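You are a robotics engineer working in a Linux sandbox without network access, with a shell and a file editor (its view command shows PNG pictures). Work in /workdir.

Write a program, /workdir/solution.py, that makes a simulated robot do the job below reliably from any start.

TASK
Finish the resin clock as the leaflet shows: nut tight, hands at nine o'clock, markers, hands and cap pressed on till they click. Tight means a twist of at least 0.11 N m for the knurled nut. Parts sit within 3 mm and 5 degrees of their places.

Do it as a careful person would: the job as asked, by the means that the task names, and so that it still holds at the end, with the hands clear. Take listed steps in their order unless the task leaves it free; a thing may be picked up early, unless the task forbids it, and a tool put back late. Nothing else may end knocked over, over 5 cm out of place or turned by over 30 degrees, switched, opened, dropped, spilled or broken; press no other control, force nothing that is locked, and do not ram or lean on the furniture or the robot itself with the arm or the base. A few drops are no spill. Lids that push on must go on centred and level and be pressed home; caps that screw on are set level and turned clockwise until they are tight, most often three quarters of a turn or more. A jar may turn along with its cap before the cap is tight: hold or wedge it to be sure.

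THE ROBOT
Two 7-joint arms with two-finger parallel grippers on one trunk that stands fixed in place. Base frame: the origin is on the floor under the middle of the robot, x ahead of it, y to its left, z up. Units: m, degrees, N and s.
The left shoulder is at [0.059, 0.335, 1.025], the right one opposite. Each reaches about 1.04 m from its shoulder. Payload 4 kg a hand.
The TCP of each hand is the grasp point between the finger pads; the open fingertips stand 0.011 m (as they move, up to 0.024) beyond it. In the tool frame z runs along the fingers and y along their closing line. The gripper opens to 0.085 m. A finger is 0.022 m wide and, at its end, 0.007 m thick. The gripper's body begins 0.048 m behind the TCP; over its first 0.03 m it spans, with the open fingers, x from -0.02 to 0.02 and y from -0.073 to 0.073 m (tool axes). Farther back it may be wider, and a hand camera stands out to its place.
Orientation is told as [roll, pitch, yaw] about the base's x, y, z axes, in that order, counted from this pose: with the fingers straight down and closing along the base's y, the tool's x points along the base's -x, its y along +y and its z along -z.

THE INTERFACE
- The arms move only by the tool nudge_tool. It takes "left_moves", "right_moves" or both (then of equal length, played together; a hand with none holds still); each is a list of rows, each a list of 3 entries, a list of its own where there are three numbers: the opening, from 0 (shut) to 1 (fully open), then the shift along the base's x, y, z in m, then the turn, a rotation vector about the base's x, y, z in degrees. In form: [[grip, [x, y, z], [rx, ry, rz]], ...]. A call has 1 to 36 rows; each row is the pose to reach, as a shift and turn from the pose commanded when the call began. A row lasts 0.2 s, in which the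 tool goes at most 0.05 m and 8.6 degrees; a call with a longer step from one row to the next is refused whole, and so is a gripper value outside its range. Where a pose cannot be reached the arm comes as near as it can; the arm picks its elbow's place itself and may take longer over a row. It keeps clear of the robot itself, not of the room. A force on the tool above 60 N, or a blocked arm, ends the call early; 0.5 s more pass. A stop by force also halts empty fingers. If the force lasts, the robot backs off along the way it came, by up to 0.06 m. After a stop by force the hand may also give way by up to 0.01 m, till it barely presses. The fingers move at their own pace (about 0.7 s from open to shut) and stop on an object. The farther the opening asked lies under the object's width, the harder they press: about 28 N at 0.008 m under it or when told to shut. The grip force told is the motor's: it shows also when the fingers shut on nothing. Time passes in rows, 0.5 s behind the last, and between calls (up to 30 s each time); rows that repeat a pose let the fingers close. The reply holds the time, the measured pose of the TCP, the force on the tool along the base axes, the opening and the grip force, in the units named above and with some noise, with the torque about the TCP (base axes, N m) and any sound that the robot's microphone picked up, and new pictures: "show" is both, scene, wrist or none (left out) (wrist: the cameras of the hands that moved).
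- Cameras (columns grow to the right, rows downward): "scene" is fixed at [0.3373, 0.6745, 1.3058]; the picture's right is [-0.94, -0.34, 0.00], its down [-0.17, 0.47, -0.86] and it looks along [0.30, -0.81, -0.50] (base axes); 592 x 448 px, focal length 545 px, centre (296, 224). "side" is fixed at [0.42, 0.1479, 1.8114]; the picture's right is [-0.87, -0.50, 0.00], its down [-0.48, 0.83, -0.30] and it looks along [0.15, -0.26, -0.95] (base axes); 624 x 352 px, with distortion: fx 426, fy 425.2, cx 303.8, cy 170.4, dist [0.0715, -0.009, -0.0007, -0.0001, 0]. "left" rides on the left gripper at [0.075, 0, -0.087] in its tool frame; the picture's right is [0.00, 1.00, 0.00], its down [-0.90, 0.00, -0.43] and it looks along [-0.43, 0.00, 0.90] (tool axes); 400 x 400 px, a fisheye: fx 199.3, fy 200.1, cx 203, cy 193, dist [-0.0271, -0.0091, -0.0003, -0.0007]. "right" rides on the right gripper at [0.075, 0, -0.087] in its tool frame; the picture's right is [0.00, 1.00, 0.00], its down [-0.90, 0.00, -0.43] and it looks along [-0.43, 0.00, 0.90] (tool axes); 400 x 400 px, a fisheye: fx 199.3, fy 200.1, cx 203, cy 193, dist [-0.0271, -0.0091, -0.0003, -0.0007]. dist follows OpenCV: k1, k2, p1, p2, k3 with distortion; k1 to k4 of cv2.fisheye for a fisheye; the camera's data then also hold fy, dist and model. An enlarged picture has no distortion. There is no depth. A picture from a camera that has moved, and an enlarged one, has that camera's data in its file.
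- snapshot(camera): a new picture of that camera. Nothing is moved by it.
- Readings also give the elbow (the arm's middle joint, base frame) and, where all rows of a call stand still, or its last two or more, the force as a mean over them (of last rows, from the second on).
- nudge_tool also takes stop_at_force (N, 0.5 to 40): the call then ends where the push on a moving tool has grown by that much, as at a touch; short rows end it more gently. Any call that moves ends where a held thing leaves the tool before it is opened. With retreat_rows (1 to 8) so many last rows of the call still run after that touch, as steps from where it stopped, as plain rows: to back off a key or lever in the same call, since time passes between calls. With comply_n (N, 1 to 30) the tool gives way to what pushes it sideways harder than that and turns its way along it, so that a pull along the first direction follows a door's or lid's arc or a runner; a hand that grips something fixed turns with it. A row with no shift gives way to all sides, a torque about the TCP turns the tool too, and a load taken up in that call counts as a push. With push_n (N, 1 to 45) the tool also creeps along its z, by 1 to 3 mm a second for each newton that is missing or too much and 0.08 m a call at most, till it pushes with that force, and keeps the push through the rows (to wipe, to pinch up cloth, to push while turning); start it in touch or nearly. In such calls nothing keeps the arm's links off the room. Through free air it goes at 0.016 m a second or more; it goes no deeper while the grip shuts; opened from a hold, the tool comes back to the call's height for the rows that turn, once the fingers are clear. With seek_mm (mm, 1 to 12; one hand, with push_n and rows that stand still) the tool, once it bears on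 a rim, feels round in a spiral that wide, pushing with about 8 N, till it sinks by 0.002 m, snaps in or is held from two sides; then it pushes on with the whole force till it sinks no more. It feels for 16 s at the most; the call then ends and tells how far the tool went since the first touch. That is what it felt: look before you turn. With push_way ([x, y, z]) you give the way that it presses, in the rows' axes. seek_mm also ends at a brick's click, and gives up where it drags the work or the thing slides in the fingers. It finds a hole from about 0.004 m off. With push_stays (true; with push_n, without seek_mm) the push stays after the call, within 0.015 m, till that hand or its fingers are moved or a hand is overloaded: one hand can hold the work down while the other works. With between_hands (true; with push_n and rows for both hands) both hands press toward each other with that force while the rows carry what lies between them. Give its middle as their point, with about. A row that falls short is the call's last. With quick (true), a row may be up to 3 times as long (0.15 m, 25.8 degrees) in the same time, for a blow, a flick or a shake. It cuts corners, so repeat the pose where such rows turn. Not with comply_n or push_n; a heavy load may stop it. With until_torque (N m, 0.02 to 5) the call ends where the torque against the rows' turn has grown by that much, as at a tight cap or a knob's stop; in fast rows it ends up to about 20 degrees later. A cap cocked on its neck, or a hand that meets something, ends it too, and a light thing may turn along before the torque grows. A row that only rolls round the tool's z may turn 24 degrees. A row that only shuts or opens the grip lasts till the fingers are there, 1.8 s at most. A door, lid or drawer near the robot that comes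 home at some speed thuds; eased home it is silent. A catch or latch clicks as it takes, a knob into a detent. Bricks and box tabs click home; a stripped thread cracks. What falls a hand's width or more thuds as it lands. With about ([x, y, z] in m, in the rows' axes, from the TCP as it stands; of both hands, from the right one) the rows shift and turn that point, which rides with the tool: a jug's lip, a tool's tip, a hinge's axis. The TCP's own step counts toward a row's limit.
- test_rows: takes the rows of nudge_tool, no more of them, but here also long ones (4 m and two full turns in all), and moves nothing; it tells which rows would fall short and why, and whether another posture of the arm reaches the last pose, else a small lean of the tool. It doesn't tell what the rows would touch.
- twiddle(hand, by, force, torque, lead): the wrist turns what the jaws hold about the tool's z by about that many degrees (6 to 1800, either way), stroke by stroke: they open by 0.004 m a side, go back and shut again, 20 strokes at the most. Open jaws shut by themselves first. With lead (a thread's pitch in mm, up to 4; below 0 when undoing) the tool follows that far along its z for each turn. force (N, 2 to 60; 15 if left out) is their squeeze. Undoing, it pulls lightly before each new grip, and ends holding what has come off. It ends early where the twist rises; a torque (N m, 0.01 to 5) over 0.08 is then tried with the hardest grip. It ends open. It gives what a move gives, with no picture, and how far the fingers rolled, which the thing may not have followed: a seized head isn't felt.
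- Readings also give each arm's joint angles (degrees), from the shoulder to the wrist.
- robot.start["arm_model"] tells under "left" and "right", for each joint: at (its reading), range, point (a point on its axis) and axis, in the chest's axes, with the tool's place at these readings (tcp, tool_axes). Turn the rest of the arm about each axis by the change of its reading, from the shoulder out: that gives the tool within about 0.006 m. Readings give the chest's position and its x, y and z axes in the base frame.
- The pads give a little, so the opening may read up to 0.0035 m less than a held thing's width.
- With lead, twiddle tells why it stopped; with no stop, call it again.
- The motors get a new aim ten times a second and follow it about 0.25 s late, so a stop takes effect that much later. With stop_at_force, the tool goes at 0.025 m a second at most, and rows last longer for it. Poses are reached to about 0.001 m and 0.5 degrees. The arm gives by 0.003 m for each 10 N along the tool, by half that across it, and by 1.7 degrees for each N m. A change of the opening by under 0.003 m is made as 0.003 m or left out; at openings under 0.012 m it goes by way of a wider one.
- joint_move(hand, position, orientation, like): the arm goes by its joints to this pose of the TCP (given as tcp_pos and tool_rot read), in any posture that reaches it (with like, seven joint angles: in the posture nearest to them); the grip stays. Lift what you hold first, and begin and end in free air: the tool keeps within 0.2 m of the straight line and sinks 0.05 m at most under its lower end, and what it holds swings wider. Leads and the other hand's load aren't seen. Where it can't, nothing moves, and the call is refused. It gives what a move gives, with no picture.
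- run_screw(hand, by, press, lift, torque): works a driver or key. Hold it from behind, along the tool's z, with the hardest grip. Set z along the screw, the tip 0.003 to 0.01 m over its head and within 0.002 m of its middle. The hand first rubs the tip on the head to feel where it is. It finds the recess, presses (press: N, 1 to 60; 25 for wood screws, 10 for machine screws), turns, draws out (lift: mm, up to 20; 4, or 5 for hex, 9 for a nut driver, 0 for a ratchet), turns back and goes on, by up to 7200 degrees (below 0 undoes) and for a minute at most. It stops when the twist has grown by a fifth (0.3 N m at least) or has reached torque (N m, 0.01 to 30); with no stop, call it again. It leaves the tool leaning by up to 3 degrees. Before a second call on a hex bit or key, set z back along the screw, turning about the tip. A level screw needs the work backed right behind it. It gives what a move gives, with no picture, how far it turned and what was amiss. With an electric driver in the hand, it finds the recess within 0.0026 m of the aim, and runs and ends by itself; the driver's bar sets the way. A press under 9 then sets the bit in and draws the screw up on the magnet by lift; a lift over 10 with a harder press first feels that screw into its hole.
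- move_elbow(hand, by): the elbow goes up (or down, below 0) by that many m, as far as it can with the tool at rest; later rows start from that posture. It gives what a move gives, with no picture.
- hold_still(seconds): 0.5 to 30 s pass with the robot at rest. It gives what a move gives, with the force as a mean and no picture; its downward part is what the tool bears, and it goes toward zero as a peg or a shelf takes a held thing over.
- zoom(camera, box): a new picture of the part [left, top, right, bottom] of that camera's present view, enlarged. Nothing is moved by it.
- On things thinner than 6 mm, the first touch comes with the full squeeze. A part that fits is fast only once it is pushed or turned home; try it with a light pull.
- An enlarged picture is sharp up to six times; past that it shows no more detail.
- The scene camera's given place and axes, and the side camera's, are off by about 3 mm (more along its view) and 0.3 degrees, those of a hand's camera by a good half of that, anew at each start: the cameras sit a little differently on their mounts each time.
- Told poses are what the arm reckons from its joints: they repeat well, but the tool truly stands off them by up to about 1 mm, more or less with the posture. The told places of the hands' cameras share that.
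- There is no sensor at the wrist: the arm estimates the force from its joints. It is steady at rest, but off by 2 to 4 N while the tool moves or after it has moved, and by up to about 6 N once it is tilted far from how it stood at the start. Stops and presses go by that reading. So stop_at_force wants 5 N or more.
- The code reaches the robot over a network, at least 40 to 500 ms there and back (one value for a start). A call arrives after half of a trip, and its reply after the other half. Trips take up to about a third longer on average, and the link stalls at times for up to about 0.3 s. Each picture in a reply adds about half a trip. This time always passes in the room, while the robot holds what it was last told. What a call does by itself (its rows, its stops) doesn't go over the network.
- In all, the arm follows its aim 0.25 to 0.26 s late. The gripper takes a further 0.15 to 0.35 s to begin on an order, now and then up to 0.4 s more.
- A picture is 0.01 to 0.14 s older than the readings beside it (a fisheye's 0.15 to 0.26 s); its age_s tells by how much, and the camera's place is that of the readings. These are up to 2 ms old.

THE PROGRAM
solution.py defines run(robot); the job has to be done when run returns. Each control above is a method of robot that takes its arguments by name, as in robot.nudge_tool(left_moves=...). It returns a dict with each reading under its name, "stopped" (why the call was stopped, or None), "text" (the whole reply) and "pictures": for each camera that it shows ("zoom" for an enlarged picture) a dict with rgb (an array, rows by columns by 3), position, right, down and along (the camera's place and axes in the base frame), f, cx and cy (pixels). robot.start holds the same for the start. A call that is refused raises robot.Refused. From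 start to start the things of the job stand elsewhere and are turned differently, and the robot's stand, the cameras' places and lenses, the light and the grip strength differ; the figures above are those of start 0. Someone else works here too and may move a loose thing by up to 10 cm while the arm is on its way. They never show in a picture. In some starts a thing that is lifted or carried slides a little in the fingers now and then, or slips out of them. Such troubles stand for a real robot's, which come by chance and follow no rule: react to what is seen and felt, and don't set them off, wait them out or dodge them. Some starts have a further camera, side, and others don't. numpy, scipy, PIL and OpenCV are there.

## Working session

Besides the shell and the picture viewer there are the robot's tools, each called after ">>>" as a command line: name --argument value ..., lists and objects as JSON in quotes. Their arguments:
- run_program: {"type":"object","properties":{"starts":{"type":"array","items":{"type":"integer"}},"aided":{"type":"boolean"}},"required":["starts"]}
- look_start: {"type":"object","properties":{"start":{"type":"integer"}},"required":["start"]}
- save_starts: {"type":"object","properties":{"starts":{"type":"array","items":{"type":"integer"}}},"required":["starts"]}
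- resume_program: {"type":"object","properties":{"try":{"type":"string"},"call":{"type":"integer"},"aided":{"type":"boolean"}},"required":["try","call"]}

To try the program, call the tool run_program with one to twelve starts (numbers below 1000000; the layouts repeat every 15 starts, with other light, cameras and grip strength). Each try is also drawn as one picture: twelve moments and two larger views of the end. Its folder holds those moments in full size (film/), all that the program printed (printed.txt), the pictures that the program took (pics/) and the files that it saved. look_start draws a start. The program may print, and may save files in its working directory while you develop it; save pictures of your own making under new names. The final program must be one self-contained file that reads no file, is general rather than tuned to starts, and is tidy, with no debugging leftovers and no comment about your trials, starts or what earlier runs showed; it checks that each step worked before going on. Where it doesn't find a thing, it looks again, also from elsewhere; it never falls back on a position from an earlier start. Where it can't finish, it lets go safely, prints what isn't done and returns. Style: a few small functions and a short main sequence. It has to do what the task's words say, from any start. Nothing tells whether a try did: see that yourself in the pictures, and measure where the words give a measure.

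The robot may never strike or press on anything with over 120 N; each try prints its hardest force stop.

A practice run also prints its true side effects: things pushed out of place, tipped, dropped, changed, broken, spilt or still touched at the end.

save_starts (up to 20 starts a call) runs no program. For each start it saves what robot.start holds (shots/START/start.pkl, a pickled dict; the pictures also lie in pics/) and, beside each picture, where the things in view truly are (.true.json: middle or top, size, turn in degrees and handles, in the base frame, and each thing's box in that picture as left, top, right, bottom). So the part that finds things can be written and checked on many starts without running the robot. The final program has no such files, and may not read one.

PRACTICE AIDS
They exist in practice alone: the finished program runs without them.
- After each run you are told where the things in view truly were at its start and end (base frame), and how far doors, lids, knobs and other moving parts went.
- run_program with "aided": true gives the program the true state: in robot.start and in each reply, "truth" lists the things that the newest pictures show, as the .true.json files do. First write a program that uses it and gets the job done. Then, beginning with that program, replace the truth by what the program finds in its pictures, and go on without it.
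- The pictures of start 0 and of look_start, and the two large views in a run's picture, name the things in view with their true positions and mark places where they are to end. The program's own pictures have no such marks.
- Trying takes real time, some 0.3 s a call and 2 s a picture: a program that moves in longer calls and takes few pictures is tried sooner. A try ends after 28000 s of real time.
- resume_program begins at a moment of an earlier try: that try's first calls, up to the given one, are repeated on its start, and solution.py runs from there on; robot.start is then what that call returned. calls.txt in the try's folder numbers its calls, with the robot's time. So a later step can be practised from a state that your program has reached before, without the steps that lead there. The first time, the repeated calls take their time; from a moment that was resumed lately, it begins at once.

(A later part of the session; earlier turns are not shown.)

View /workdir/pics/a.png

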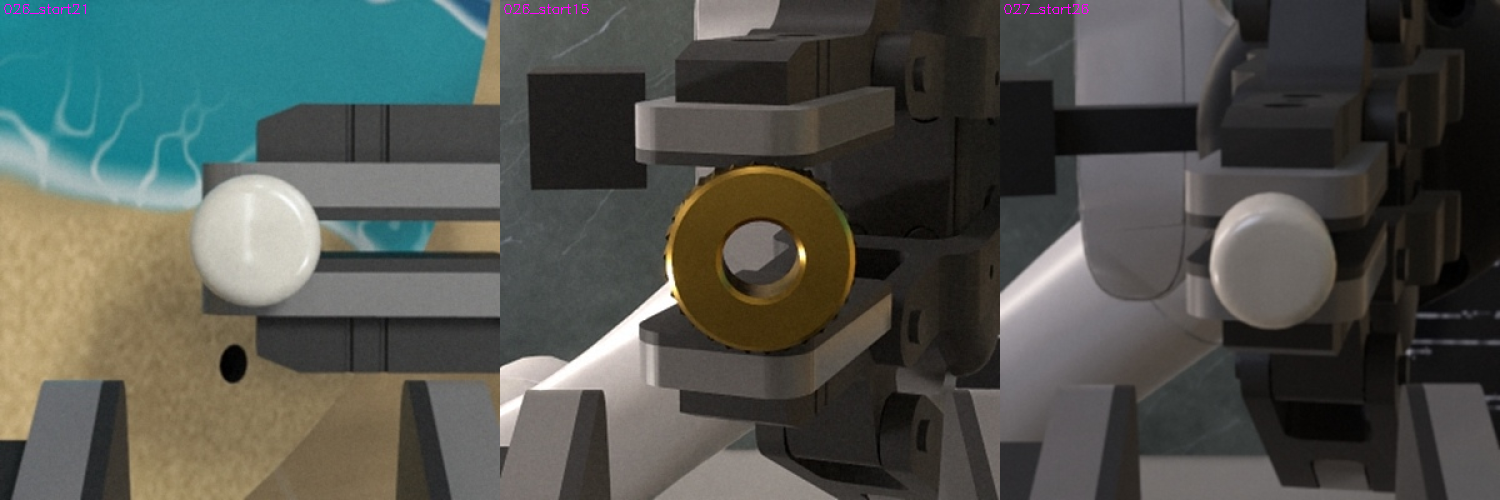

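```bash
cd /workdir; ls; wc -l src/*.py; cat build.sh; cat src/a_base.py src/b_vision.py
```

```text
__pycache__
build.sh
dev
pics
runs
sheet.py
shots
solution.py
src
start0
tab.py
  251 src/a_base.py
  191 src/b_vision.py
  214 src/c_find.py
  211 src/d_bench.py
  120 src/e_plan.py
  236 src/f_skills.py
  200 src/g_run.py
 1423 total
#!/bin/sh
# ./build.sh -> final; ./build.sh d [extra] -> with debug layer
cd /workdir
if [ "$1" = d ]; then cat src/*.py dev/debug.py $2 > solution.py; else cat src/*.py > solution.py; fi
python3 -m py_compile solution.py && wc -l solution.py
"""Assembles the resin clock in the order of its leaflet, guided by the hand cameras and by touch."""
from collections import namedtuple
from itertools import chain, product

import cv2
import numpy as np
from scipy.spatial import KDTree
from scipy.spatial.transform import Rotation

MM = 1e-3
UP = np.array([0.0, 0.0, 1.0])
BENCH = 0.74                # rough height of the table; the true one follows from the dial
FULL_OPENING = 85 * MM
HALF_PAD = 11 * MM
CAMERA_PLACE = np.array([75.05, 0.0, -87.3]) * MM
CAMERA_AXES = np.array([[0, 1, 0], [-0.9027, 0, -0.4302], [-0.4302, 0, 0.9027]]).T


class Setback(Exception):
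    """A step did not work out and may be tried again; the message says why."""


class Unfinished(Exception):
    """The job cannot go on; the message says why."""


# ---------------------------------------------------------------- geometry

def unit(vector):
    return np.asarray(vector, float) / np.linalg.norm(vector)


def turn(axis, degrees):
    return Rotation.from_rotvec(unit(axis) * degrees, degrees=True).as_matrix()


def swing(start, end):
    """The shortest rotation that takes one direction into another."""
    axis = np.cross(start, end)
    return turn(axis, angle(start, end)) if np.linalg.norm(axis) > 1e-9 else np.eye(3)


def angle(a, b):
    return np.degrees(np.arccos(np.clip(unit(a) @ unit(b), -1, 1)))


def bearing(vector):
    return np.degrees(np.arctan2(vector[1], vector[0]))


def heading(degrees):
    return np.array([np.cos(np.radians(degrees)), np.sin(np.radians(degrees)), 0.0])


def wrap(degrees):
    return (degrees + 180) % 360 - 180


def at_height(point, height):
    return np.array([point[0], point[1], height])


def distance(a, b):
    """Distance on the level."""
    return np.linalg.norm((np.asarray(a) - b)[..., :2], axis=-1)


def attitude(facing, lean):
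    """Tool axes with the camera on the side `facing` and the fingers leaning towards that side."""
    return turn(UP, facing) @ turn([0, 1, 0], -lean) @ np.diag([1.0, -1.0, -1.0])


def tip_length(opening):
    """How far the fingertips stand beyond the TCP."""
    return np.interp(opening / MM, [20, 35, 50, 70, 85], [24, 22.9, 20.73, 16.1, 10.88]) * MM


def project(view, points):
    local = (points - view['position']) @ np.array([view['right'], view['down'], view['along']]).T
    flat = local[..., :2] / local[..., 2:]
    if view.get('model') == 'fisheye':
        radius = np.linalg.norm(flat, axis=-1, keepdims=True) + 1e-9
        theta = np.arctan(radius)
        flat = flat / radius * theta * np.polyval([*view['dist'][::-1], 1], theta ** 2)
    return flat * [view['f'], view.get('fy', view['f'])] + [view['cx'], view['cy']]


# ---------------------------------------------------------------- one arm

class Arm:
    """Moves one arm to absolute poses and takes pictures with its camera."""

    def __init__(self, robot, name):
        self.robot, self.name, self.reading = robot, name, robot.start
        self.side = 1 if name == 'left' else -1
        model = robot.start['arm_model'][name]
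        joints = np.array(model['point'])
        self.shoulder = robot.start['chest position'] + joints[1] @ robot.start['chest axes']
        self.span = np.linalg.norm(joints[3] - joints[1]) + np.linalg.norm(joints[5] - joints[3])
        self.hand_length = np.linalg.norm(joints[5] - model['tcp'])
        self.roll_sense = np.sign(np.dot(model['axis'][6], model['tool_axes'][2]))
        self.lens = robot.start['pictures'][name]
        self.opening = FULL_OPENING
        self.cruise = BENCH + 0.2       # lowest height of the TCP on its way between places
        self.mount_error = np.zeros(3)
        self.height_error = 0.0         # how much higher than the dial's true height this arm feels it
        self.camera_offsets = []
        self.load = None                # the held part, in tool axes
        self.clicked = False

    @property
    def pos(self):
        return np.array(self.reading[self.name + '_tcp_pos'])

    @property
    def rot(self):
        told = Rotation.from_euler('xyz', self.reading[self.name + '_tool_rot'], degrees=True)
        return told.as_matrix() @ np.diag([-1.0, 1.0, -1.0])

    @property
    def width(self):
        return self.reading[self.name + '_grip_width']

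    @property
    def held(self):
        return self.load.moved(self.pos, self.rot)

    @held.setter
    def held(self, part):
        self.load = part.moved(-self.pos @ self.rot, self.rot.T)

    def outward(self, point):
        return bearing(point - self.shoulder)

    def twist(self, pos, rot):
        """Bearing of the camera's side, counted so that the wrist never passes its stop."""
        facing = bearing(swing(rot[:, 2], -UP) @ rot[:, 0])
        return self.outward(pos) + wrap(facing - self.outward(pos))

    def reaches(self, pos, rot):
        wrist = pos - self.hand_length * rot[:, 2]
        return (np.linalg.norm(wrist - self.shoulder) < self.span - 12 * MM
                and abs(self.twist(pos, rot) - self.outward(pos)) < 140)

    def least_lean(self, point, start):
        """The smallest outward lean, from `start` on, with which the TCP gets to the point."""
        return next((lean for lean in range(start, 50) if self.reaches(point, attitude(self.outward(point), lean))), 50)

    def call(self, control, **arguments):
        reply = control(**arguments)
        self.clicked |= any(line.startswith('heard') and ('snap' in line or 'click' in line)
                            for line in reply['text'].splitlines())
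        if self.name + '_tcp_pos' in reply:
            self.reading = reply
        return reply

    def play(self, rows, **options):
        """Sends rows of (shift, turn); returns why they were stopped, or None."""
        grip = float(np.clip(self.opening / FULL_OPENING, 0, 1))
        moves = [[grip, [float(v) for v in shift], [float(v) for v in spin]] for shift, spin in rows]
        return self.call(self.robot.nudge_tool, **{self.name + '_moves': moves}, **options)['stopped']

    def glide(self, pos, rot, step, **options):
        """Goes in a straight line to the pose; returns why it was stopped, or None."""
        pos0, rot0 = self.pos, self.rot
        twist0, twist1 = self.twist(pos0, rot0), self.twist(pos, rot)
        turning = angle(rot0[:, 2], rot[:, 2]) * 1.2 + abs(twist1 - twist0)
        count = int(max(np.linalg.norm(pos - pos0) / step, turning / 7.5)) + 1
        path = [(pos0 + s * (pos - pos0),
                 swing(-UP, rot0[:, 2] * (1 - s) + rot[:, 2] * s) @ attitude(twist0 + s * (twist1 - twist0), 0))
                for s in np.arange(1, count + 1) / count]
        for first in range(0, count, 22):
            rows = [(p - pos0, Rotation.from_matrix(r @ rot0.T).as_rotvec(degrees=True))
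                    for p, r in path[first:first + 22]]
            stopped = self.play(rows + rows[-1:] * 2, **options)
            if stopped:
                return stopped
            pos0, rot0 = path[first:first + 22][-1]
        return None

    def move(self, pos, rot=None):
        stopped = self.glide(pos, self.rot if rot is None else rot, 40 * MM)
        if stopped:
            raise Setback(stopped)

    def rise(self):
        if self.pos[2] < self.cruise - 4 * MM:
            self.move(at_height(self.pos, self.cruise))

    def travel(self, pos, rot):
        """Goes to the pose over the top of everything on the bench."""
        self.rise()
        self.move(at_height(pos, max(pos[2], self.cruise)), rot)
        if pos[2] < self.cruise:
            self.move(pos, rot)

    def park(self):
        rest = self.shoulder + [0.39, 0.085 * self.side, 0.025]
        if np.linalg.norm(self.pos - rest) > 20 * MM:
            self.travel(rest, attitude(0, 0))

    def feel(self, pos, force=7):
        """Goes slowly towards the place until it touches something."""
        self.glide(pos, self.rot, 2.5 * MM, stop_at_force=force)

    def downward(self, force):
        """The way to push: the arm yields outwards under load, so a firm push is aimed a little inwards."""
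        return unit(-UP - heading(self.outward(self.pos)) * (0.3 if force > 10 else 0))

    def push(self, force):
        self.play([(np.zeros(3), np.zeros(3))] * 4, push_n=force, push_way=self.downward(force).tolist())

    def grip(self, opening):
        self.opening = opening
        self.play([(np.zeros(3), np.zeros(3))])

    def release(self):
        self.load = None
        self.grip(max(self.width + 8 * MM, 14 * MM))

    def unwind(self):
        """Rolls the last joint to the middle of its range."""
        roll = -self.roll_sense * self.reading[self.name + '_joint angles'][6]
        self.play([(np.zeros(3), self.rot[:, 2] * roll * min(s, 1)) for s in np.arange(1, 12) / 9])

    def look(self, point, radius):
        """An enlarged picture of the surroundings of a point, with the camera's corrected place."""
        axes = self.rot @ CAMERA_AXES
        eye = self.pos + self.rot @ CAMERA_PLACE
        camera = dict(self.lens, position=eye, right=axes[:, 0], down=axes[:, 1], along=axes[:, 2])
        half = max(24, np.arctan(radius / np.linalg.norm(point - eye)) * camera['f'])
        size = np.array(camera['rgb'].shape[1::-1])
        middle = np.clip(project(camera, point), half, size - half)
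        box = np.clip([middle - half, middle + half], 0, size).round().astype(int)
        view = dict(self.call(self.robot.zoom, camera=self.name, box=box.ravel().tolist())['pictures']['zoom'])
        axes = np.array([view['right'], view['down'], view['along']]).T
        rot = Rotation.from_matrix(axes @ CAMERA_AXES.T).as_matrix()
        self.camera_offsets.append(self.pos + rot @ CAMERA_PLACE - view['position'])
        told = view['position'] + np.median(self.camera_offsets, axis=0)
        view.update(position=told + rot @ self.mount_error, tcp=told - rot @ CAMERA_PLACE, rot=rot)
        return view

    def perch(self, eye):
        """Brings the camera to `eye`, looking about straight down."""
        tried = (attitude(self.outward(eye), lean) for lean in range(16, 50, 4))
        rot = next((rot for rot in tried if self.reaches(eye - rot @ CAMERA_PLACE, rot)), attitude(self.outward(eye), 50))
        self.travel(eye - rot @ CAMERA_PLACE, rot)

    def look_from(self, offset, point, radius):
        self.perch(point + offset)
        return self.look(point, radius)

# ---------------------------------------------------------------- shapes of the kit, in mm

# cylinders: (radius, bottom, top, rounding); rims: (x, y, z, radius, facing); blade: half of a flat outline;
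# dome: how much of the cylinder's top is domed
Shape = namedtuple('Shape', 'cylinders rims blade colour dome', defaults=((), (), None, 0))
HOLES = {hour: (*(108 * heading(-30 * hour))[:2], 0, 3 if hour % 3 else 4, 1) for hour in range(1, 13)}
SHAPES = {
    'brass marker': Shape([(10, 0, 12, 2), (4, -8, 0, 0)], colour='brass'),
    'white marker': Shape([(7, 0, 11, 2), (2.8, -7.7, 0, 0)], colour='white'),
    'centre disc': Shape([(21, 0, 5, 0.5)], [(0, 0, 5, 4.5, 1)], colour='white'),
    'washer': Shape([(12.5, 0, 2, 0.3)], [(0, 0, 2, 4.7, 1)], colour='brass'),
    'nut': Shape([(10.2, 0, 8, 0.5)], [(0, 0, 8, 4.5, 1), (0, 0, 0, 4.5, -1)], colour='brass'),
    'hour hand': Shape([(9, 0, 7, 0.5)], [(0, 0, 7, 2.9, 1)], [(-21.5, 7), (0, 7), (53, 5.5), (65.5, 0)], 'red'),
    'minute hand': Shape([(9, 0, 7, 0.5)], [(0, 0, 7, 2, 1)], [(-21, 5), (0, 5), (83, 4.2), (95.5, 0)], 'red'),
    'cap': Shape([(7, 0, 10, 0.3)], [(0, 0, 0, 1.8, -1)], colour='brass', dome=2),
    'dial': Shape([], [(0, 0, 0, 130, 1), *HOLES.values()]),
    'board': Shape([], [], [(-165, 400), (165, 400), (165, 0)]),
    'rack': Shape([], [], [(-95, 12), (95, 12), (95, 0)]),
}
SHAFT = [(4, 0, 13.5, 0), (2.7, 15.5, 23, 0.8), (1.8, 23, 30.5, 0.6), (1.2, 30.5, 35.5, 0.6)]
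BLADE_THICKNESS = 2.5


def arc(radius, start, end):
    count = int(np.clip((end - start) * radius, 2, 120))
    turns = start + (np.arange(count) + 0.5) * (end - start) / count
    return np.c_[np.cos(turns), np.sin(turns), 0 * turns]


def outline(shape, pos, rot, eye):
    """Points on the edges that are seen from `eye`, and their outward normals across the line of sight."""
    eye = rot.T @ (eye - pos) / MM
    azimuth, away = np.arctan2(eye[1], eye[0]), np.hypot(eye[0], eye[1])
    points, normals = [], []

    def add(line, tangent, outside, rounding=0):
        normal = np.cross(tangent, eye - line)
        normal /= np.copysign(np.linalg.norm(normal, axis=1, keepdims=True), np.sum(normal * outside, 1, keepdims=True))
        points.append(line + rounding * normal)
        normals.append(normal)

    cylinders = [(radius, bottom, top - shape.dome, rounding) for radius, bottom, top, rounding in shape.cylinders]
    for radius, bottom, top, rounding in cylinders:
        if shape.dome:
            ball = (radius ** 2 + shape.dome ** 2) / (2 * shape.dome)
            ring = arc(ball, 0, 2 * np.pi) @ swing(UP, unit(eye)).T
            ring = ring[ring[:, 2] > 1 - shape.dome / ball]
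            add(ring * ball + UP * (top + shape.dome - ball), np.cross(eye, ring), ring)
        graze = np.arccos(min(1, radius / away))
        for level, blunt, facing in ((top, rounding, 1), (bottom, 0, -1)):
            far_side = (eye[2] - level) * facing > 0
            ring = arc(radius, *azimuth + np.array([graze, 2 * np.pi - graze] if far_side else [-graze, graze]))
            add(ring * (radius - blunt) + UP * (level - facing * blunt), np.cross(UP, ring), ring + facing * UP, blunt)
        count = round((top - rounding - bottom) * away / np.linalg.norm(eye))
        for flank in (azimuth + graze, azimuth - graze) if count else ():
            out = heading(np.degrees(flank))
            add(radius * out + np.outer(bottom + (np.arange(count) + 0.5) * (top - rounding - bottom) / count, UP), UP, out)
    for *middle, radius, facing in shape.rims:
        if (eye[2] - middle[2]) * facing > 0.2 * away:
            ring = arc(radius, 0, 2 * np.pi)
            add(middle + ring * radius, np.cross(UP, ring), ring)
    corners = np.array([(x, y, 0) for x, y in shape.blade] + [(x, -y, 0) for x, y in shape.blade[-2::-1]])
    for start, end in zip(corners, np.roll(corners, -1, 0)):
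        out = np.cross(UP, end - start)
        line = np.linspace(start, end, int(np.linalg.norm(end - start) / 2) + 2)[1:-1]
        add(line + UP * BLADE_THICKNESS * (bool(shape.cylinders) and out @ (eye - start) < 0), end - start, out)

    points, normals = np.vstack(points), np.vstack(normals)
    sight = (eye - points) / np.linalg.norm(eye - points, axis=1, keepdims=True)
    rays = (points + 0.2 * normals)[:, None] + sight[:, None] * np.arange(0.4, 30, 0.7)[:, None]
    spread, level = np.hypot(rays[..., 0], rays[..., 1]), rays[..., 2]
    seen = np.ones(len(points), bool)
    for radius, bottom, top, rounding in cylinders:
        seen &= ~((spread < radius - 0.3 * rounding) & (level > bottom) & (level < top - 0.5 * rounding)).any(1)
    return pos + points[seen] @ rot.T * MM, normals[seen] @ rot.T


# ---------------------------------------------------------------- matching shapes to pictures

def sample(image, pixels, border=cv2.BORDER_REPLICATE):
    return cv2.remap(image, pixels.astype(np.float32), None, cv2.INTER_LINEAR, borderMode=border)


def tones(view):
    """Log brightness, warmth and greenness; their steps do not depend on the exposure."""
    if 'tones' not in view:
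        red, green, blue = cv2.split(np.log(cv2.GaussianBlur(view['rgb'].astype(np.float32), (0, 0), 1) + 20))
        view['tones'] = np.dstack([(red + green + blue) / 3, 1.5 * (red - blue), 1.5 * green - 0.75 * (red + blue)])
    return view['tones']


def edge_maps(view, blur):
    """How clearly an edge runs through each pixel, for eight directions."""
    if ('edges', blur) not in view:
        smooth = cv2.GaussianBlur(tones(view), (0, 0), blur)
        across, down = np.gradient(smooth, axis=(1, 0))
        slopes = np.array([np.linalg.norm(across * np.cos(a) + down * np.sin(a), axis=2) * blur
                           for a in np.arange(8, dtype=np.float32) * np.pi / 8])
        sharp = np.maximum(slopes - np.roll(slopes, 4, 0), 0)
        view['edges', blur] = np.pad(sharp / (sharp + 0.025), ((0, 0), (1, 1), (1, 1)))
    return view['edges', blur]


def search(shape, views, pos, rot, span, step, frame=np.eye(3), trust=0.0):
    """Slides the shape over a grid along the frame's x and y; returns the best edge support (0 to 1) and its place.

    Places at the end of the span lose `trust` of their support.
    """
    ticks = np.arange(-round(span / step), round(span / step) + 1) * step
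    shifts = np.stack(np.meshgrid(ticks, ticks, [0.0]), -1).reshape(-1, 3) @ frame.T
    support = -trust * np.linalg.norm(shifts, axis=1) / span
    for view in views:
        points, normals = outline(shape, pos, rot, view['position'])
        towards = project(view, points + normals * step) - project(view, points)
        maps = edge_maps(view, max(1, round(0.5 * np.median(np.linalg.norm(towards, axis=1)))))
        direction = np.round(np.arctan2(towards[:, 1], towards[:, 0]) * 8 / np.pi).astype(int) % 8
        for batch in np.array_split(np.arange(len(shifts)), len(shifts) * len(points) // 20000 + 1):
            pixels = project(view, points + shifts[batch, None]) + 1.5
            pixels = np.clip(pixels, 0, np.array(maps.shape[:0:-1]) - 1).astype(int)
            support[batch] += maps[direction, pixels[..., 1], pixels[..., 0]].mean(1) / len(views)
    return support.max(), pos + shifts[support.argmax()]


def edge_offsets(view, points, normals, reach):
    """Distance along each normal to the clearest edge within reach, and a weight for it."""
    steps = np.linspace(-reach, reach, 41)
    pixels = project(view, points[:, None] + normals[:, None] * steps[:, None])
    profile = sample(tones(view), pixels)
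    pitch = np.linalg.norm(pixels[:, -1] - pixels[:, 0], axis=1, keepdims=True) / 40 + 1e-6
    slope, steps = np.linalg.norm(profile[:, 2:] - profile[:, :-2], axis=2) / (2 * pitch), steps[1:-1]
    best = (slope * np.exp(-(steps / reach) ** 2)).argmax(1)[:, None]
    peak = np.take_along_axis(slope, best, 1)
    mass = np.maximum(slope - 0.6 * peak, 0) * (abs(np.arange(39) - best) * pitch < 3)
    inside = ((pixels[:, 20] > 2) & (pixels[:, 20] < np.array(view['rgb'].shape[1::-1]) - 3)).all(1)
    return mass @ steps / (mass.sum(1) + 1e-9), inside * peak[:, 0] ** 2 / (peak[:, 0] ** 2 + 0.02 ** 2)


def solve(slopes, offsets, weights, reach, stiffness, drift):
    """Least squares that disregards stray edges and is drawn back to the first guess."""
    change = np.zeros(slopes.shape[1])
    for _ in range(4):
        weighted = slopes.T * weights / (1 + ((offsets - slopes @ change) / (0.25 * reach)) ** 2)
        change = np.linalg.solve(weighted @ slopes + stiffness, weighted @ offsets - stiffness @ drift)
    return change


def refine(shape, views, pos, rot, leeway, reaches=(1.5, 1, 1, 0.7, 0.7), frame=np.eye(3)):
    """Fits the pose to the edges. Leeway: mm along and degrees about the frame's axes. Returns (match, pos, rot)."""
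    root = np.kron(np.eye(2), frame) * 0.3 * MM / np.r_[np.array(leeway[:3]) * MM, np.radians(leeway[3:])]
    stiffness = root @ root.T
    drift = np.zeros(6)
    for reach in np.array(reaches) * MM:
        place, axes, rows = pos + drift[:3], Rotation.from_rotvec(drift[3:]).as_matrix() @ rot, []
        for view in views:
            points, normals = outline(shape, place, axes, view['position'])
            rows.append(np.c_[(normals, np.cross(points - place, normals), *edge_offsets(view, points, normals, reach))])
        slopes, offsets, weights = np.split(np.vstack(rows), [6, 7], 1)
        change = solve(slopes, offsets[:, 0], weights[:, 0], reach, stiffness, drift)
        drift += change
    match = np.mean(weights[:, 0] * np.exp(-((offsets[:, 0] - slopes @ change) / (0.35 * MM)) ** 2))
    return match, pos + drift[:3], Rotation.from_rotvec(drift[3:]).as_matrix() @ rot


def finger_outline(view, opening):
    """Edges of the two pads as this hand's camera sees them: points and normals."""
    lines = []
    for side in (1, -1):
        y, tip = side * opening / 2 / MM, tip_length(opening) / MM
        lines += [([x, y, tip], [1, 0, 0]) for x in np.arange(-7.5, 6.5)]
        lines += [([-11.55, y, tip - back], [0, 0, 1]) for back in np.arange(4, 12)]
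        lines += [([9.95, y + side * out, tip - 1.7], [0, 1, 0]) for out in np.arange(0.7, 6, 0.35)]
    points, tangents = np.array(lines).transpose(1, 0, 2) @ view['rot'].T
    points = view['tcp'] + points * MM
    normals = np.cross(tangents, view['position'] - points)
    return points, normals / np.linalg.norm(normals, axis=1, keepdims=True)


def mount_error(pictures):
    """The camera's offset on its mount, from (view, opening) pairs that show the fingertips."""
    error = np.zeros(3)
    for reach in np.array([5, 4, 3, 1.5, 0.7, 0.5]) * MM:
        rows = []
        for view, opening in pictures:
            view = dict(view, position=view['position'] + view['rot'] @ error, tones=tones(view))
            points, normals = finger_outline(view, opening)
            rows.append(np.c_[(-normals @ view['rot'], *edge_offsets(view, points, normals, reach))])
        slopes, offsets, weights = np.split(np.vstack(rows), [3, 4], 1)
        error += solve(slopes, offsets[:, 0], weights[:, 0], reach, np.eye(3) * 1e-3, error)
    return error
```

```bash
cd /workdir; cat src/c_find.py src/d_bench.py
```

```text
# ---------------------------------------------------------------- finding things in pictures

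TABLE, STAND, RACK, DIAL = -12 * MM, 8 * MM, 12 * MM, 22 * MM   # levels above the board
DIAL_RADIUS = 130 * MM
LEAST_MATCH, LEAST_IDENTITY = 0.4, 0.5


class Part:
    """A loose part: its kind, the middle of its seating face and its axes."""

    def __init__(self, kind, pos, rot, match=0.0):
        self.kind, self.pos, self.rot, self.match = kind, pos, rot, match
        self.shape = SHAPES[kind]
        self.radius, _, self.height = np.array(self.shape.cylinders[0][:3]) * MM

    @property
    def axis(self):
        return self.rot[:, 2]

    @property
    def middle(self):
        return self.pos + self.axis * self.height / 2

    @property
    def upright(self):
        return self.axis[2] > 0.9

    def moved(self, shift, rot):
        return Part(self.kind, shift + rot @ self.pos, rot @ self.rot, self.match)

    def flipped(self):
        return Part(self.kind, self.pos + self.axis * self.height, self.rot * [1, -1, -1])

    def skin(self):
        """Points on its surface."""
        rings = [arc(r, 0, 2 * np.pi)[::2] * r + UP * z for r, bottom, top, _ in self.shape.cylinders
                 for z in (bottom, (bottom + top) / 2, top)]
        for side in (1, -1) if self.shape.blade else ():
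            lengths, widths = np.array(self.shape.blade).T
            along = np.arange(lengths[0], lengths[-1], 2)
            rings.append(np.c_[along, side * np.interp(along, lengths, widths), 0 * along + BLADE_THICKNESS])
        return self.pos + np.vstack(rings) @ self.rot.T * MM


def level_grid(middle, span, step):
    ticks = np.arange(-span, span, step)
    return middle + np.stack(np.meshgrid(ticks, ticks, [0.0], indexing='ij'), -1)[:, :, 0]


def from_above(view, grid):
    """The picture's tones laid flat on the grid, and where the picture covers it."""
    pixels = project(view, grid)
    covered = ((pixels > 1) & (pixels < np.array(view['rgb'].shape[1::-1]) - 2)).all(-1)
    return sample(tones(view), pixels), covered & ((grid - view['position']) @ view['along'] > 0)


def sea_middle(views):
    """The middle of the dial's blue paint, taken from the first picture that shows it."""
    grid = level_grid(np.array([0.7, 0, BENCH - TABLE + DIAL]), 0.6, 4 * MM)
    for view in views:
        flat, covered = from_above(view, grid)
        flat -= np.median(flat[covered], 0)
        sea = covered & (flat[..., 1] < -0.9)
        cover = cv2.blur(sea.astype(np.float32), (45, 45))
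        if cover.max() > 0.3:
            densest = grid[np.unravel_index(cover.argmax(), cover.shape)]
            return grid[sea & (np.linalg.norm(grid - densest, axis=2) < 0.16)].mean(0)
    return None


def fit_dial(views, sea):
    """The dial's middle and axes, with x towards twelve, which lies in the sea."""
    rim = Shape([], SHAPES['dial'].rims[:1])
    found = [search(rim, views, sea + UP * rise, np.eye(3), 80 * MM, 4 * MM) for rise in np.arange(-40, 41, 8) * MM]
    pos = max(found, key=lambda hit: hit[0])[1]
    pos = refine(rim, views, pos, np.eye(3), (9, 9, 9, 0.01, 0.01, 0.01), (5, 4, 3, 2))[1]
    grid = level_grid(pos, 0.13, 2 * MM)
    face = np.linalg.norm(grid - pos, axis=2) < 0.125
    blue = sum(from_above(view, grid)[0][face, 1] < -0.3 for view in views)
    turns = [turn(UP, bearing(blue @ (grid[face] - pos)) + extra) for extra in np.arange(-40, 40, 0.6)]
    holes = Shape([], list(HOLES.values()))
    rot = max(turns, key=lambda axes: search(holes, views, pos, axes, 2 * MM, 1 * MM)[0])
    return refine(SHAPES['dial'], views, pos, rot, (9, 9, 9, 0.01, 0.01, 2), (2, 1.5, 1))


def find_racks(views, grid, on_board):
    """Poses of the long black bars on the board."""
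    votes, seen = np.zeros(grid.shape[:2]), np.zeros(grid.shape[:2])
    for view in views:
        flat, covered = from_above(view, grid)
        covered &= on_board & (distance(grid, view['position']) < 0.17)
        if covered.any():
            wood = np.percentile(flat[covered], 70, axis=0)
            votes += covered & (flat[..., 0] < wood[0] - 0.4) & (flat[..., 1] < wood[1] - 0.4) & (flat[..., 1] > -0.5)
            seen += covered
    dark = cv2.morphologyEx((votes > 0.5 * seen).astype(np.uint8), cv2.MORPH_CLOSE, np.ones((5, 5)))
    count, labels = cv2.connectedComponents(dark)
    racks = []
    for points in (grid[labels == label] for label in range(1, count)):
        spread, axes = np.linalg.eigh(np.cov(points.T)) if len(points) > 400 else (np.zeros(3), None)
        if spread[2] > 0.04 ** 2 > 16 * spread[1]:
            rot = turn(UP, bearing(axes[:, 2]))
            pos = search(SHAPES['rack'], views, points.mean(0), rot, 20 * MM, 1 * MM)[1]
            racks.append(refine(SHAPES['rack'], views, pos, rot, (3, 3, 0.1, 0.01, 0.01, 3), (3, 2, 1.5, 1))[1:])
    return racks


def blobs(view, middle, span):
    """Small patches that are whiter, more golden or redder than their surroundings: (strength, colour, place)."""
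    grid = level_grid(middle, span + 40 * MM, MM)
    flat, covered = from_above(view, grid)
    bright, warm, green = cv2.split(cv2.medianBlur(flat, 5))
    inside = (abs(grid - middle).max(2) < span) & (cv2.erode(covered.astype(np.uint8), np.ones((15, 15))) > 0)
    found = []
    for colour, tone, length in (('white', bright - 0.35 * warm - 0.2 * green, 55), ('brass', 0.6 * (warm + green), 35),
                                 ('red', -0.6 * green, 0)):
        ground = np.full_like(tone, -9 if length else 0.1)
        for direction in range(0, 180, 10) if length else ():
            ends = np.round(length // 2 * (1 + np.outer([1, -1], heading(direction)[:2]))).astype(int)
            line = cv2.line(np.zeros((length, length), np.uint8), *map(tuple, ends), 1)
            line |= line[::-1, ::-1]
            ground = np.maximum(ground, cv2.morphologyEx(tone, cv2.MORPH_OPEN, line))
        strength = cv2.GaussianBlur(cv2.medianBlur(np.maximum(tone - ground, 0), 5), (0, 0), 4)
        peaks = (strength == cv2.dilate(strength, np.ones((15, 15)))) & (strength > 0.03) & inside
        found += [(level, colour, place) for level, place in zip(strength[peaks], grid[peaks])]
    return found


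def resting_poses(kind):
    """The ways in which a part can rest: (axes, height of its seating face above the ground)."""
    radius, _, height, _ = SHAPES[kind].cylinders[0]
    poses = [(np.eye(3), -SHAPES[kind].cylinders[-1][1] * MM)]
    if 'marker' in kind or kind == 'cap':
        poses.append((turn([1, 0, 0], 180), height * MM))
    if 'marker' in kind or kind in ('nut', 'cap'):
        ways = range(-90, 90 if kind == 'nut' else 270, 15)
        poses += [(turn(UP, way) @ turn([0, 1, 0], 90), radius * MM) for way in ways]
    return poses


def guesses(kind, place, levels):
    """Poses to try for a part whose middle is near `place`; levels are the grounds there, by name."""
    poses = [(rot, level + rise * (name != 'rack' or rot[2, 2] < 0.9))
             for rot, rise in resting_poses(kind) for name, level in levels.items()]
    if 'marker' in kind and 'dial' in levels:
        poses += [(np.eye(3), levels['dial'] + rise) for rise in (0, 4 * MM)]
    elif kind in ('centre disc', 'washer') and 'board' in levels:
        poses.append((np.eye(3), levels['board'] + STAND))
    half = SHAPES[kind].cylinders[0][2] / 2 * MM
    return [(np.r_[(place - rot[:, 2] * half)[:2], height], rot) for rot, height in poses]


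def hand_guesses(kind, views, place, levels):
    """Poses to try for a clock hand, from the red patch at `place`."""
    grid = level_grid(place, 0.11, MM)
    red = np.mean([from_above(view, grid)[0][..., 2] < -0.25 for view in views], 0) > 0.4
    labels = cv2.connectedComponents(red.astype(np.uint8))[1]
    if not red.any():
        return []
    points = grid[labels == labels[red][np.linalg.norm(grid[red] - place, axis=1).argmin()]]
    along = bearing(np.linalg.eigh(np.cov(points.T) + 1e-9 * np.eye(3))[1][:, 2]) if len(points) > 50 else 0
    shift = (SHAPES[kind].blade[0][0] + SHAPES[kind].blade[-1][0]) * 0.4 * MM
    return [(np.r_[(points.mean(0) - heading(way) * shift)[:2], level + rise], turn(UP, way))
            for way in (along, along + 180) for level in levels.values() for rise in (0, STAND)]


def tones_at(view, points):
    return sample(tones(view), project(view, points[None]))[0]


def tint(part, view):
    """How much of the part's body shows the colour of its kind, from 0 to 1."""
    body = np.vstack([arc(4, 0, 2 * np.pi) * part.radius * 0.8 + UP * part.height * share for share in (0.25, 0.75)])
    _, warm, green = tones_at(view, part.pos + body @ part.rot.T).T
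    likeness = {'white': (1.0 - warm - green) / 0.5, 'brass': (warm + green - 0.3) / 1.2, 'red': warm}
    return np.clip(likeness[part.shape.colour], 0, 1).mean()


def right_way_up(part, views):
    """A cap has nearly the same outline both ways up, but only its underside shows a dark hole."""
    if part.kind != 'cap' or abs(part.axis[2]) < 0.5:
        return True
    face = part.pos + part.axis * (part.height - part.shape.dome * MM) * part.upright
    ring = arc(3, 0, 2 * np.pi) * MM
    depth = [tones_at(view, face + 4 * ring)[:, 0].min() - tones_at(view, face + 0.8 * ring)[:, 0].mean() for view in views]
    return part.upright != (min(depth) > 0.1)


def identify(views, place, kinds, levels):
    """The part that explains every one of the pictures best, or None; `kinds` gives each kind its likelihood."""
    fits = []
    for kind in kinds:
        shape = SHAPES[kind]
        tried = hand_guesses(kind, views, place, levels) if shape.blade else guesses(kind, place, levels)
        found = [(*search(shape, views, pos, rot, (9 + shape.cylinders[0][0] / 3) * MM, MM), rot) for pos, rot in tried]
        for support, pos, rot in sorted(found, key=lambda hit: -hit[0])[:6]:
            spin = 8 if shape.blade or abs(rot[2, 2]) < 0.5 else 0.01
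            pos, rot = refine(shape, views, pos, rot, (3, 3, 0.7, 1, 1, spin))[1:]
            matches = [refine(shape, [view], pos, rot, (0.3, 0.3) + (0.01,) * 4, (0.8, 0.7))[0]
                       * tint(Part(kind, pos, rot), view) for view in views]
            fits.append(Part(kind, pos, rot, np.prod([support, *matches]) ** (1 / (1 + len(views)))))
    fits = [part for part in fits if part.match > LEAST_IDENTITY and right_way_up(part, views)]
    return max(fits, key=lambda part: part.match * kinds[part.kind], default=None)


def relocate(part, views, span, leeway, frame=np.eye(3)):
    """The part as these pictures show it, near its expected pose; None if it is not there."""
    spins = np.arange(-24, 25, 1.5) if part.shape.blade else [0]
    found = [(*search(part.shape, views, part.pos, rot, span, 0.7 * MM, frame, 0.15), rot)
             for rot in (turn(part.axis, spin) @ part.rot for spin in spins)]
    match, pos, rot = refine(part.shape, views, *max(found, key=lambda hit: hit[0])[1:], leeway, frame=frame)
    found = Part(part.kind, pos, rot, match)
    return found if match > LEAST_MATCH and tint(found, views[0]) > 0.35 else None

# ---------------------------------------------------------------- what is known about the bench

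KIT = {'brass marker': 4, 'white marker': 8, 'centre disc': 1, 'washer': 1, 'nut': 1,
       'hour hand': 1, 'minute hand': 1, 'cap': 1}
LOOKALIKES = {'white': ('white marker', 'centre disc', 'washer'), 'brass': ('brass marker', 'washer', 'nut', 'cap'),
              'red': ('hour hand', 'minute hand')}
TILES = [(x, side * y) for side in (1, -1)
         for x, y in ((-0.14, 0.1), (0.05, 0.1), (0.05, 0.28), (-0.14, 0.28), (-0.14, 0.46), (0.05, 0.46))]


class Bench:
    """The two arms, the fixtures, and the parts that are loose or fitted."""

    def __init__(self, robot):
        self.robot = robot
        self.arms = [Arm(robot, 'left'), Arm(robot, 'right')]
        self.dial, self.axes = np.zeros(3), np.eye(3)
        self.board, self.racks, self.stands = None, [], []
        self.loose, self.fitted = [], []
        self.last_seen = None       # where to begin the search for a lost part

    def other(self, arm):
        return self.arms[arm is self.arms[0]]

    def use(self, arm):
        self.other(arm).park()
        return arm

    def arm_for(self, place):
        return self.use(min(self.arms, key=lambda arm: distance(place, arm.shoulder)))

    def on_dial(self, x, y, z=0.0):
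        return self.dial + self.axes @ [x, y, z]

    def hole(self, hour):
        return self.on_dial(*np.array(HOLES[hour][:3]) * MM)

    def over_dial(self, part):
        return distance(part.middle, self.dial) < DIAL_RADIUS

    def grounds(self, points, margin=0.0):
        """For each kind of ground: its height, and which of the points lie over it."""
        def over(bar, shape):
            return (abs((points - bar[0]) @ bar[1])[..., :2] < np.array(shape.blade[1]) * MM + margin).all(-1)

        board = self.dial[2] - DIAL
        return {'table': (board + TABLE, distance(points, self.dial) >= 0),
                'board': (board, over(self.board, SHAPES['board'])),
                'rack': (board + RACK, sum(over(rack, SHAPES['rack']) for rack in self.racks) > 0),
                'dial': (board + DIAL, distance(points, self.dial) < DIAL_RADIUS + margin)}

    def height(self, points):
        return np.max([np.broadcast_to(over, points.shape[:-1]) * level for level, over in self.grounds(points).values()], 0)

    def levels(self, place):
        """The grounds on which a part near this place may rest."""
        heights = self.height(place + np.vstack([np.zeros(3), arc(2, 0, 2 * np.pi) * 14 * MM]))
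        return {name: level for name, (level, _) in self.grounds(place).items() if level in heights}

    def obstacles(self, place, floor, without=None):
        """Points on everything around the place that stands higher than `floor`."""
        ground = np.vstack([level_grid(place, span, step).reshape(-1, 3) for span, step in ((0.05, 2 * MM), (0.2, 12 * MM))])
        ground[:, 2] = self.height(ground)
        shaft = self.dial + np.outer(np.arange(0, 36, 3) * MM, UP)
        back = self.board[0] + self.board[1][:, 0] * SHAPES['board'].blade[1][0] * MM
        leaflet = [back + self.board[1] @ [0.45 * (z - TABLE), y, z]
                   for z in np.arange(0.05, 0.3, 0.02) for y in np.arange(-0.5, 0.5, 0.02)]
        parts = [part.skin() for part in self.loose + self.fitted + self.stands if part is not without]
        points = np.vstack([ground, shaft, leaflet, *parts])
        return points[(points[:, 2] > floor + MM) & (distance(points, place) < 0.2)]

    def count(self, kind):
        return sum(part.kind == kind for part in self.fitted)

    def missing(self):
        return [kind for kind in KIT if self.count(kind) + sum(part.kind == kind for part in self.loose) < KIT[kind]]

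    def explains(self, place):
        return distance(place, self.dial) < 10 * MM or any(
            min(distance(part.skin(), place).min() + 2 * MM, distance(part.middle, place) - part.radius) < 4 * MM
            or part.shape.blade and distance(part.skin(), place).min() < 10 * MM for part in self.loose + self.fitted)


def rough_dial(bench):
    """A first fix on the dial, from the opening pictures or else from new ones."""
    arm = bench.use(bench.arms[1])
    looks = (arm.look_from([-0.1, 0, 0.4], np.array([0.7, y, BENCH]), 0.3) for y in (-0.1, 0.2, -0.4))
    sea = sea_middle(chain(bench.robot.start['pictures'].values(), looks))
    if sea is None:
        raise Setback('the dial was not found')
    bench.dial, bench.axes = fit_dial([arm.look_from([-0.08, 0, 0.33], sea, 0.2)], sea)[1:]


def calibrate(arm, dial):
    """Finds the camera's true place on the hand from the fingertips, seen against the dial."""
    arm.perch(dial + [-0.02, 0.03 * arm.side, 0.19])
    pictures = []
    for opening, sides in ((85 * MM, (-1, 1)), (50 * MM, (-1, 1)), (16 * MM, (0,))):
        arm.grip(opening)
        arm.call(arm.robot.hold_still, seconds=0.5)
        pictures += [(arm.look(arm.pos + arm.rot @ [0, side * opening / 2, 12 * MM], 22 * MM), arm.width) for side in sides]
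    arm.mount_error = mount_error(pictures)
    arm.grip(FULL_OPENING)


def tile_views(bench, tiles, radius):
    for x, y in tiles:
        middle = bench.on_dial(x, y, -14 * MM)
        arm = bench.use(bench.arms[int(y < 0)])
        arm.opening = FULL_OPENING
        yield dict(arm.look_from([-0.02, 0, 0.314], middle, radius + 5 * MM), middle=middle, radius=radius)


def survey(bench):
    """Finds the dial, the board, the racks and all parts."""
    for arm in bench.arms:
        arm.unwind()
        arm.park()
    rough_dial(bench)
    views = []
    for arm in bench.arms[::-1]:
        bench.use(arm).cruise = bench.dial[2] + 80 * MM
        calibrate(arm, bench.dial)
        views += [arm.look_from(offset, bench.dial, 0.15) for offset in ([-0.04, 0, 0.3], [-0.05, 0.14 * arm.side, 0.28])]
    bench.dial, bench.axes = fit_dial(views, sea_middle(views))[1:]
    spots = [(arm, bench.on_dial(-0.04, 0.04 * arm.side)) for arm in bench.arms]
    heights = [press(bench.use(arm), spot, 0) for arm, spot in spots]
    bench.dial[2] = np.mean(heights)
    for arm, height in zip(bench.arms, heights):
        arm.height_error = height - bench.dial[2]

    views = list(tile_views(bench, TILES, 0.11))
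    pos = search(SHAPES['board'], views, bench.dial - UP * DIAL, bench.axes, 60 * MM, 3 * MM)[1]
    bench.board = refine(SHAPES['board'], views, pos, bench.axes, (5, 5, 0.01, 0.01, 0.01, 2), (4, 3, 2, 1.5))[1:]
    grid = level_grid(bench.board[0] + UP * RACK, 0.45, 2 * MM)
    grounds = bench.grounds(grid, -8 * MM)
    bench.racks = find_racks(views, grid, grounds['board'][1] & (distance(grid, bench.dial) > 0.145))
    take_stock(bench, views, 0.11, False)


def follow_dial(bench):
    """Finds the dial again by its rim and its markers, in case it has been shifted."""
    arm = bench.arm_for(bench.dial)
    arm.opening = FULL_OPENING
    views = [arm.look_from([-0.04, 0, 0.3], bench.dial, 0.16)]
    shape = Shape([], [SHAPES['dial'].rims[0], *((x, y, 9, 7 if hour % 3 else 10, 1) for hour, (x, y, *_) in HOLES.items())])
    found = [(*search(shape, views, bench.dial, rot, 10 * MM, MM), rot)
             for rot in (turn(UP, spin) @ bench.axes for spin in np.arange(-14, 14.1, 0.5))]
    pos, rot = refine(shape, views, *max(found, key=lambda hit: hit[0])[1:], (3, 3, 0.01, 0.01, 0.01, 2))[1:]
    change = rot @ bench.axes.T
    bench.fitted = [part.moved(pos - change @ bench.dial, change) for part in bench.fitted]
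    bench.dial, bench.axes = pos, rot


def inspect(bench, place, red):
    """Looks at a place from two sides and notes the part that lies there; only the hands are red."""
    arm = bench.arm_for(place)
    arm.opening = 14 * MM
    place = at_height(place, bench.height(place) + 8 * MM)
    eyes = [at_height(place + bench.axes[:, 1] * side * 0.12, bench.dial[2] + 0.19) for side in (1, -1)]
    eyes.sort(key=lambda eye: distance(eye, arm.pos))
    views = [arm.look_from(eye - place, place, 0.09 if red else 0.036) for eye in eyes]
    kinds = {kind: 1 if kind in bench.missing() else 0.88 for kind in KIT
             if bench.count(kind) < KIT[kind] and red == (kind in LOOKALIKES['red'])}
    part = identify(views, place, kinds, bench.levels(place))
    if part and not bench.explains(part.middle):
        bench.loose.append(part)


def take_stock(bench, views, least_strength, dial_too):
    """Inspects the patches in the pictures that may be missing parts, until none is missing."""
    for view in views:
        found = blobs(view, view['middle'], view['radius'])
        seen = []
        for strength, colour, place in sorted(found, key=lambda blob: -blob[0])[:14]:
            sight = place - view['position']
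            place = place + sight * (bench.height(place) + 8 * MM - place[2]) / sight[2]
            if (strength > least_strength and set(LOOKALIKES[colour]) & set(bench.missing()) and not bench.explains(place)
                    and (dial_too or distance(place, bench.dial) > 0.135)
                    and all(distance(place, old) > 10 * MM or colour != hue for old, hue in seen)):
                seen.append((place, colour))
                inspect(bench, place, colour == 'red')
        if not bench.missing():
            return


def look_around(bench):
    """Checks the parts near the place where one was last handled, and searches there for missing ones."""
    if bench.last_seen is not None:
        nearby = [part for part in bench.loose if distance(part.middle, bench.last_seen) < 0.11]
        bench.loose = [part for part in bench.loose if part not in nearby]
        for part in nearby:
            inspect(bench, part.middle, part.shape.colour == 'red')
        if bench.missing():
            tile = (bench.last_seen - bench.dial) @ bench.axes
            take_stock(bench, tile_views(bench, [tile[:2]], 0.14), 0.09, True)


def find(bench, kind):
    """The loose parts of this kind; looks again, ever more widely, if there is none."""
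    for radius, least_strength, stagger in ((0.11, 0.11, 0), (0.15, 0.06, 0.04)):
        if not any(part.kind == kind for part in bench.loose):
            start = bench.dial if bench.last_seen is None else bench.last_seen
            tiles = sorted(np.array(TILES) * [1, 1 + 4 * stagger] + [stagger / 2, 0],
                           key=lambda tile: distance(bench.on_dial(*tile), start))
            take_stock(bench, tile_views(bench, tiles, radius), least_strength, True)
    parts = [part for part in bench.loose if part.kind == kind]
    if not parts:
        raise Unfinished('no %s was found' % kind)
    return parts
```

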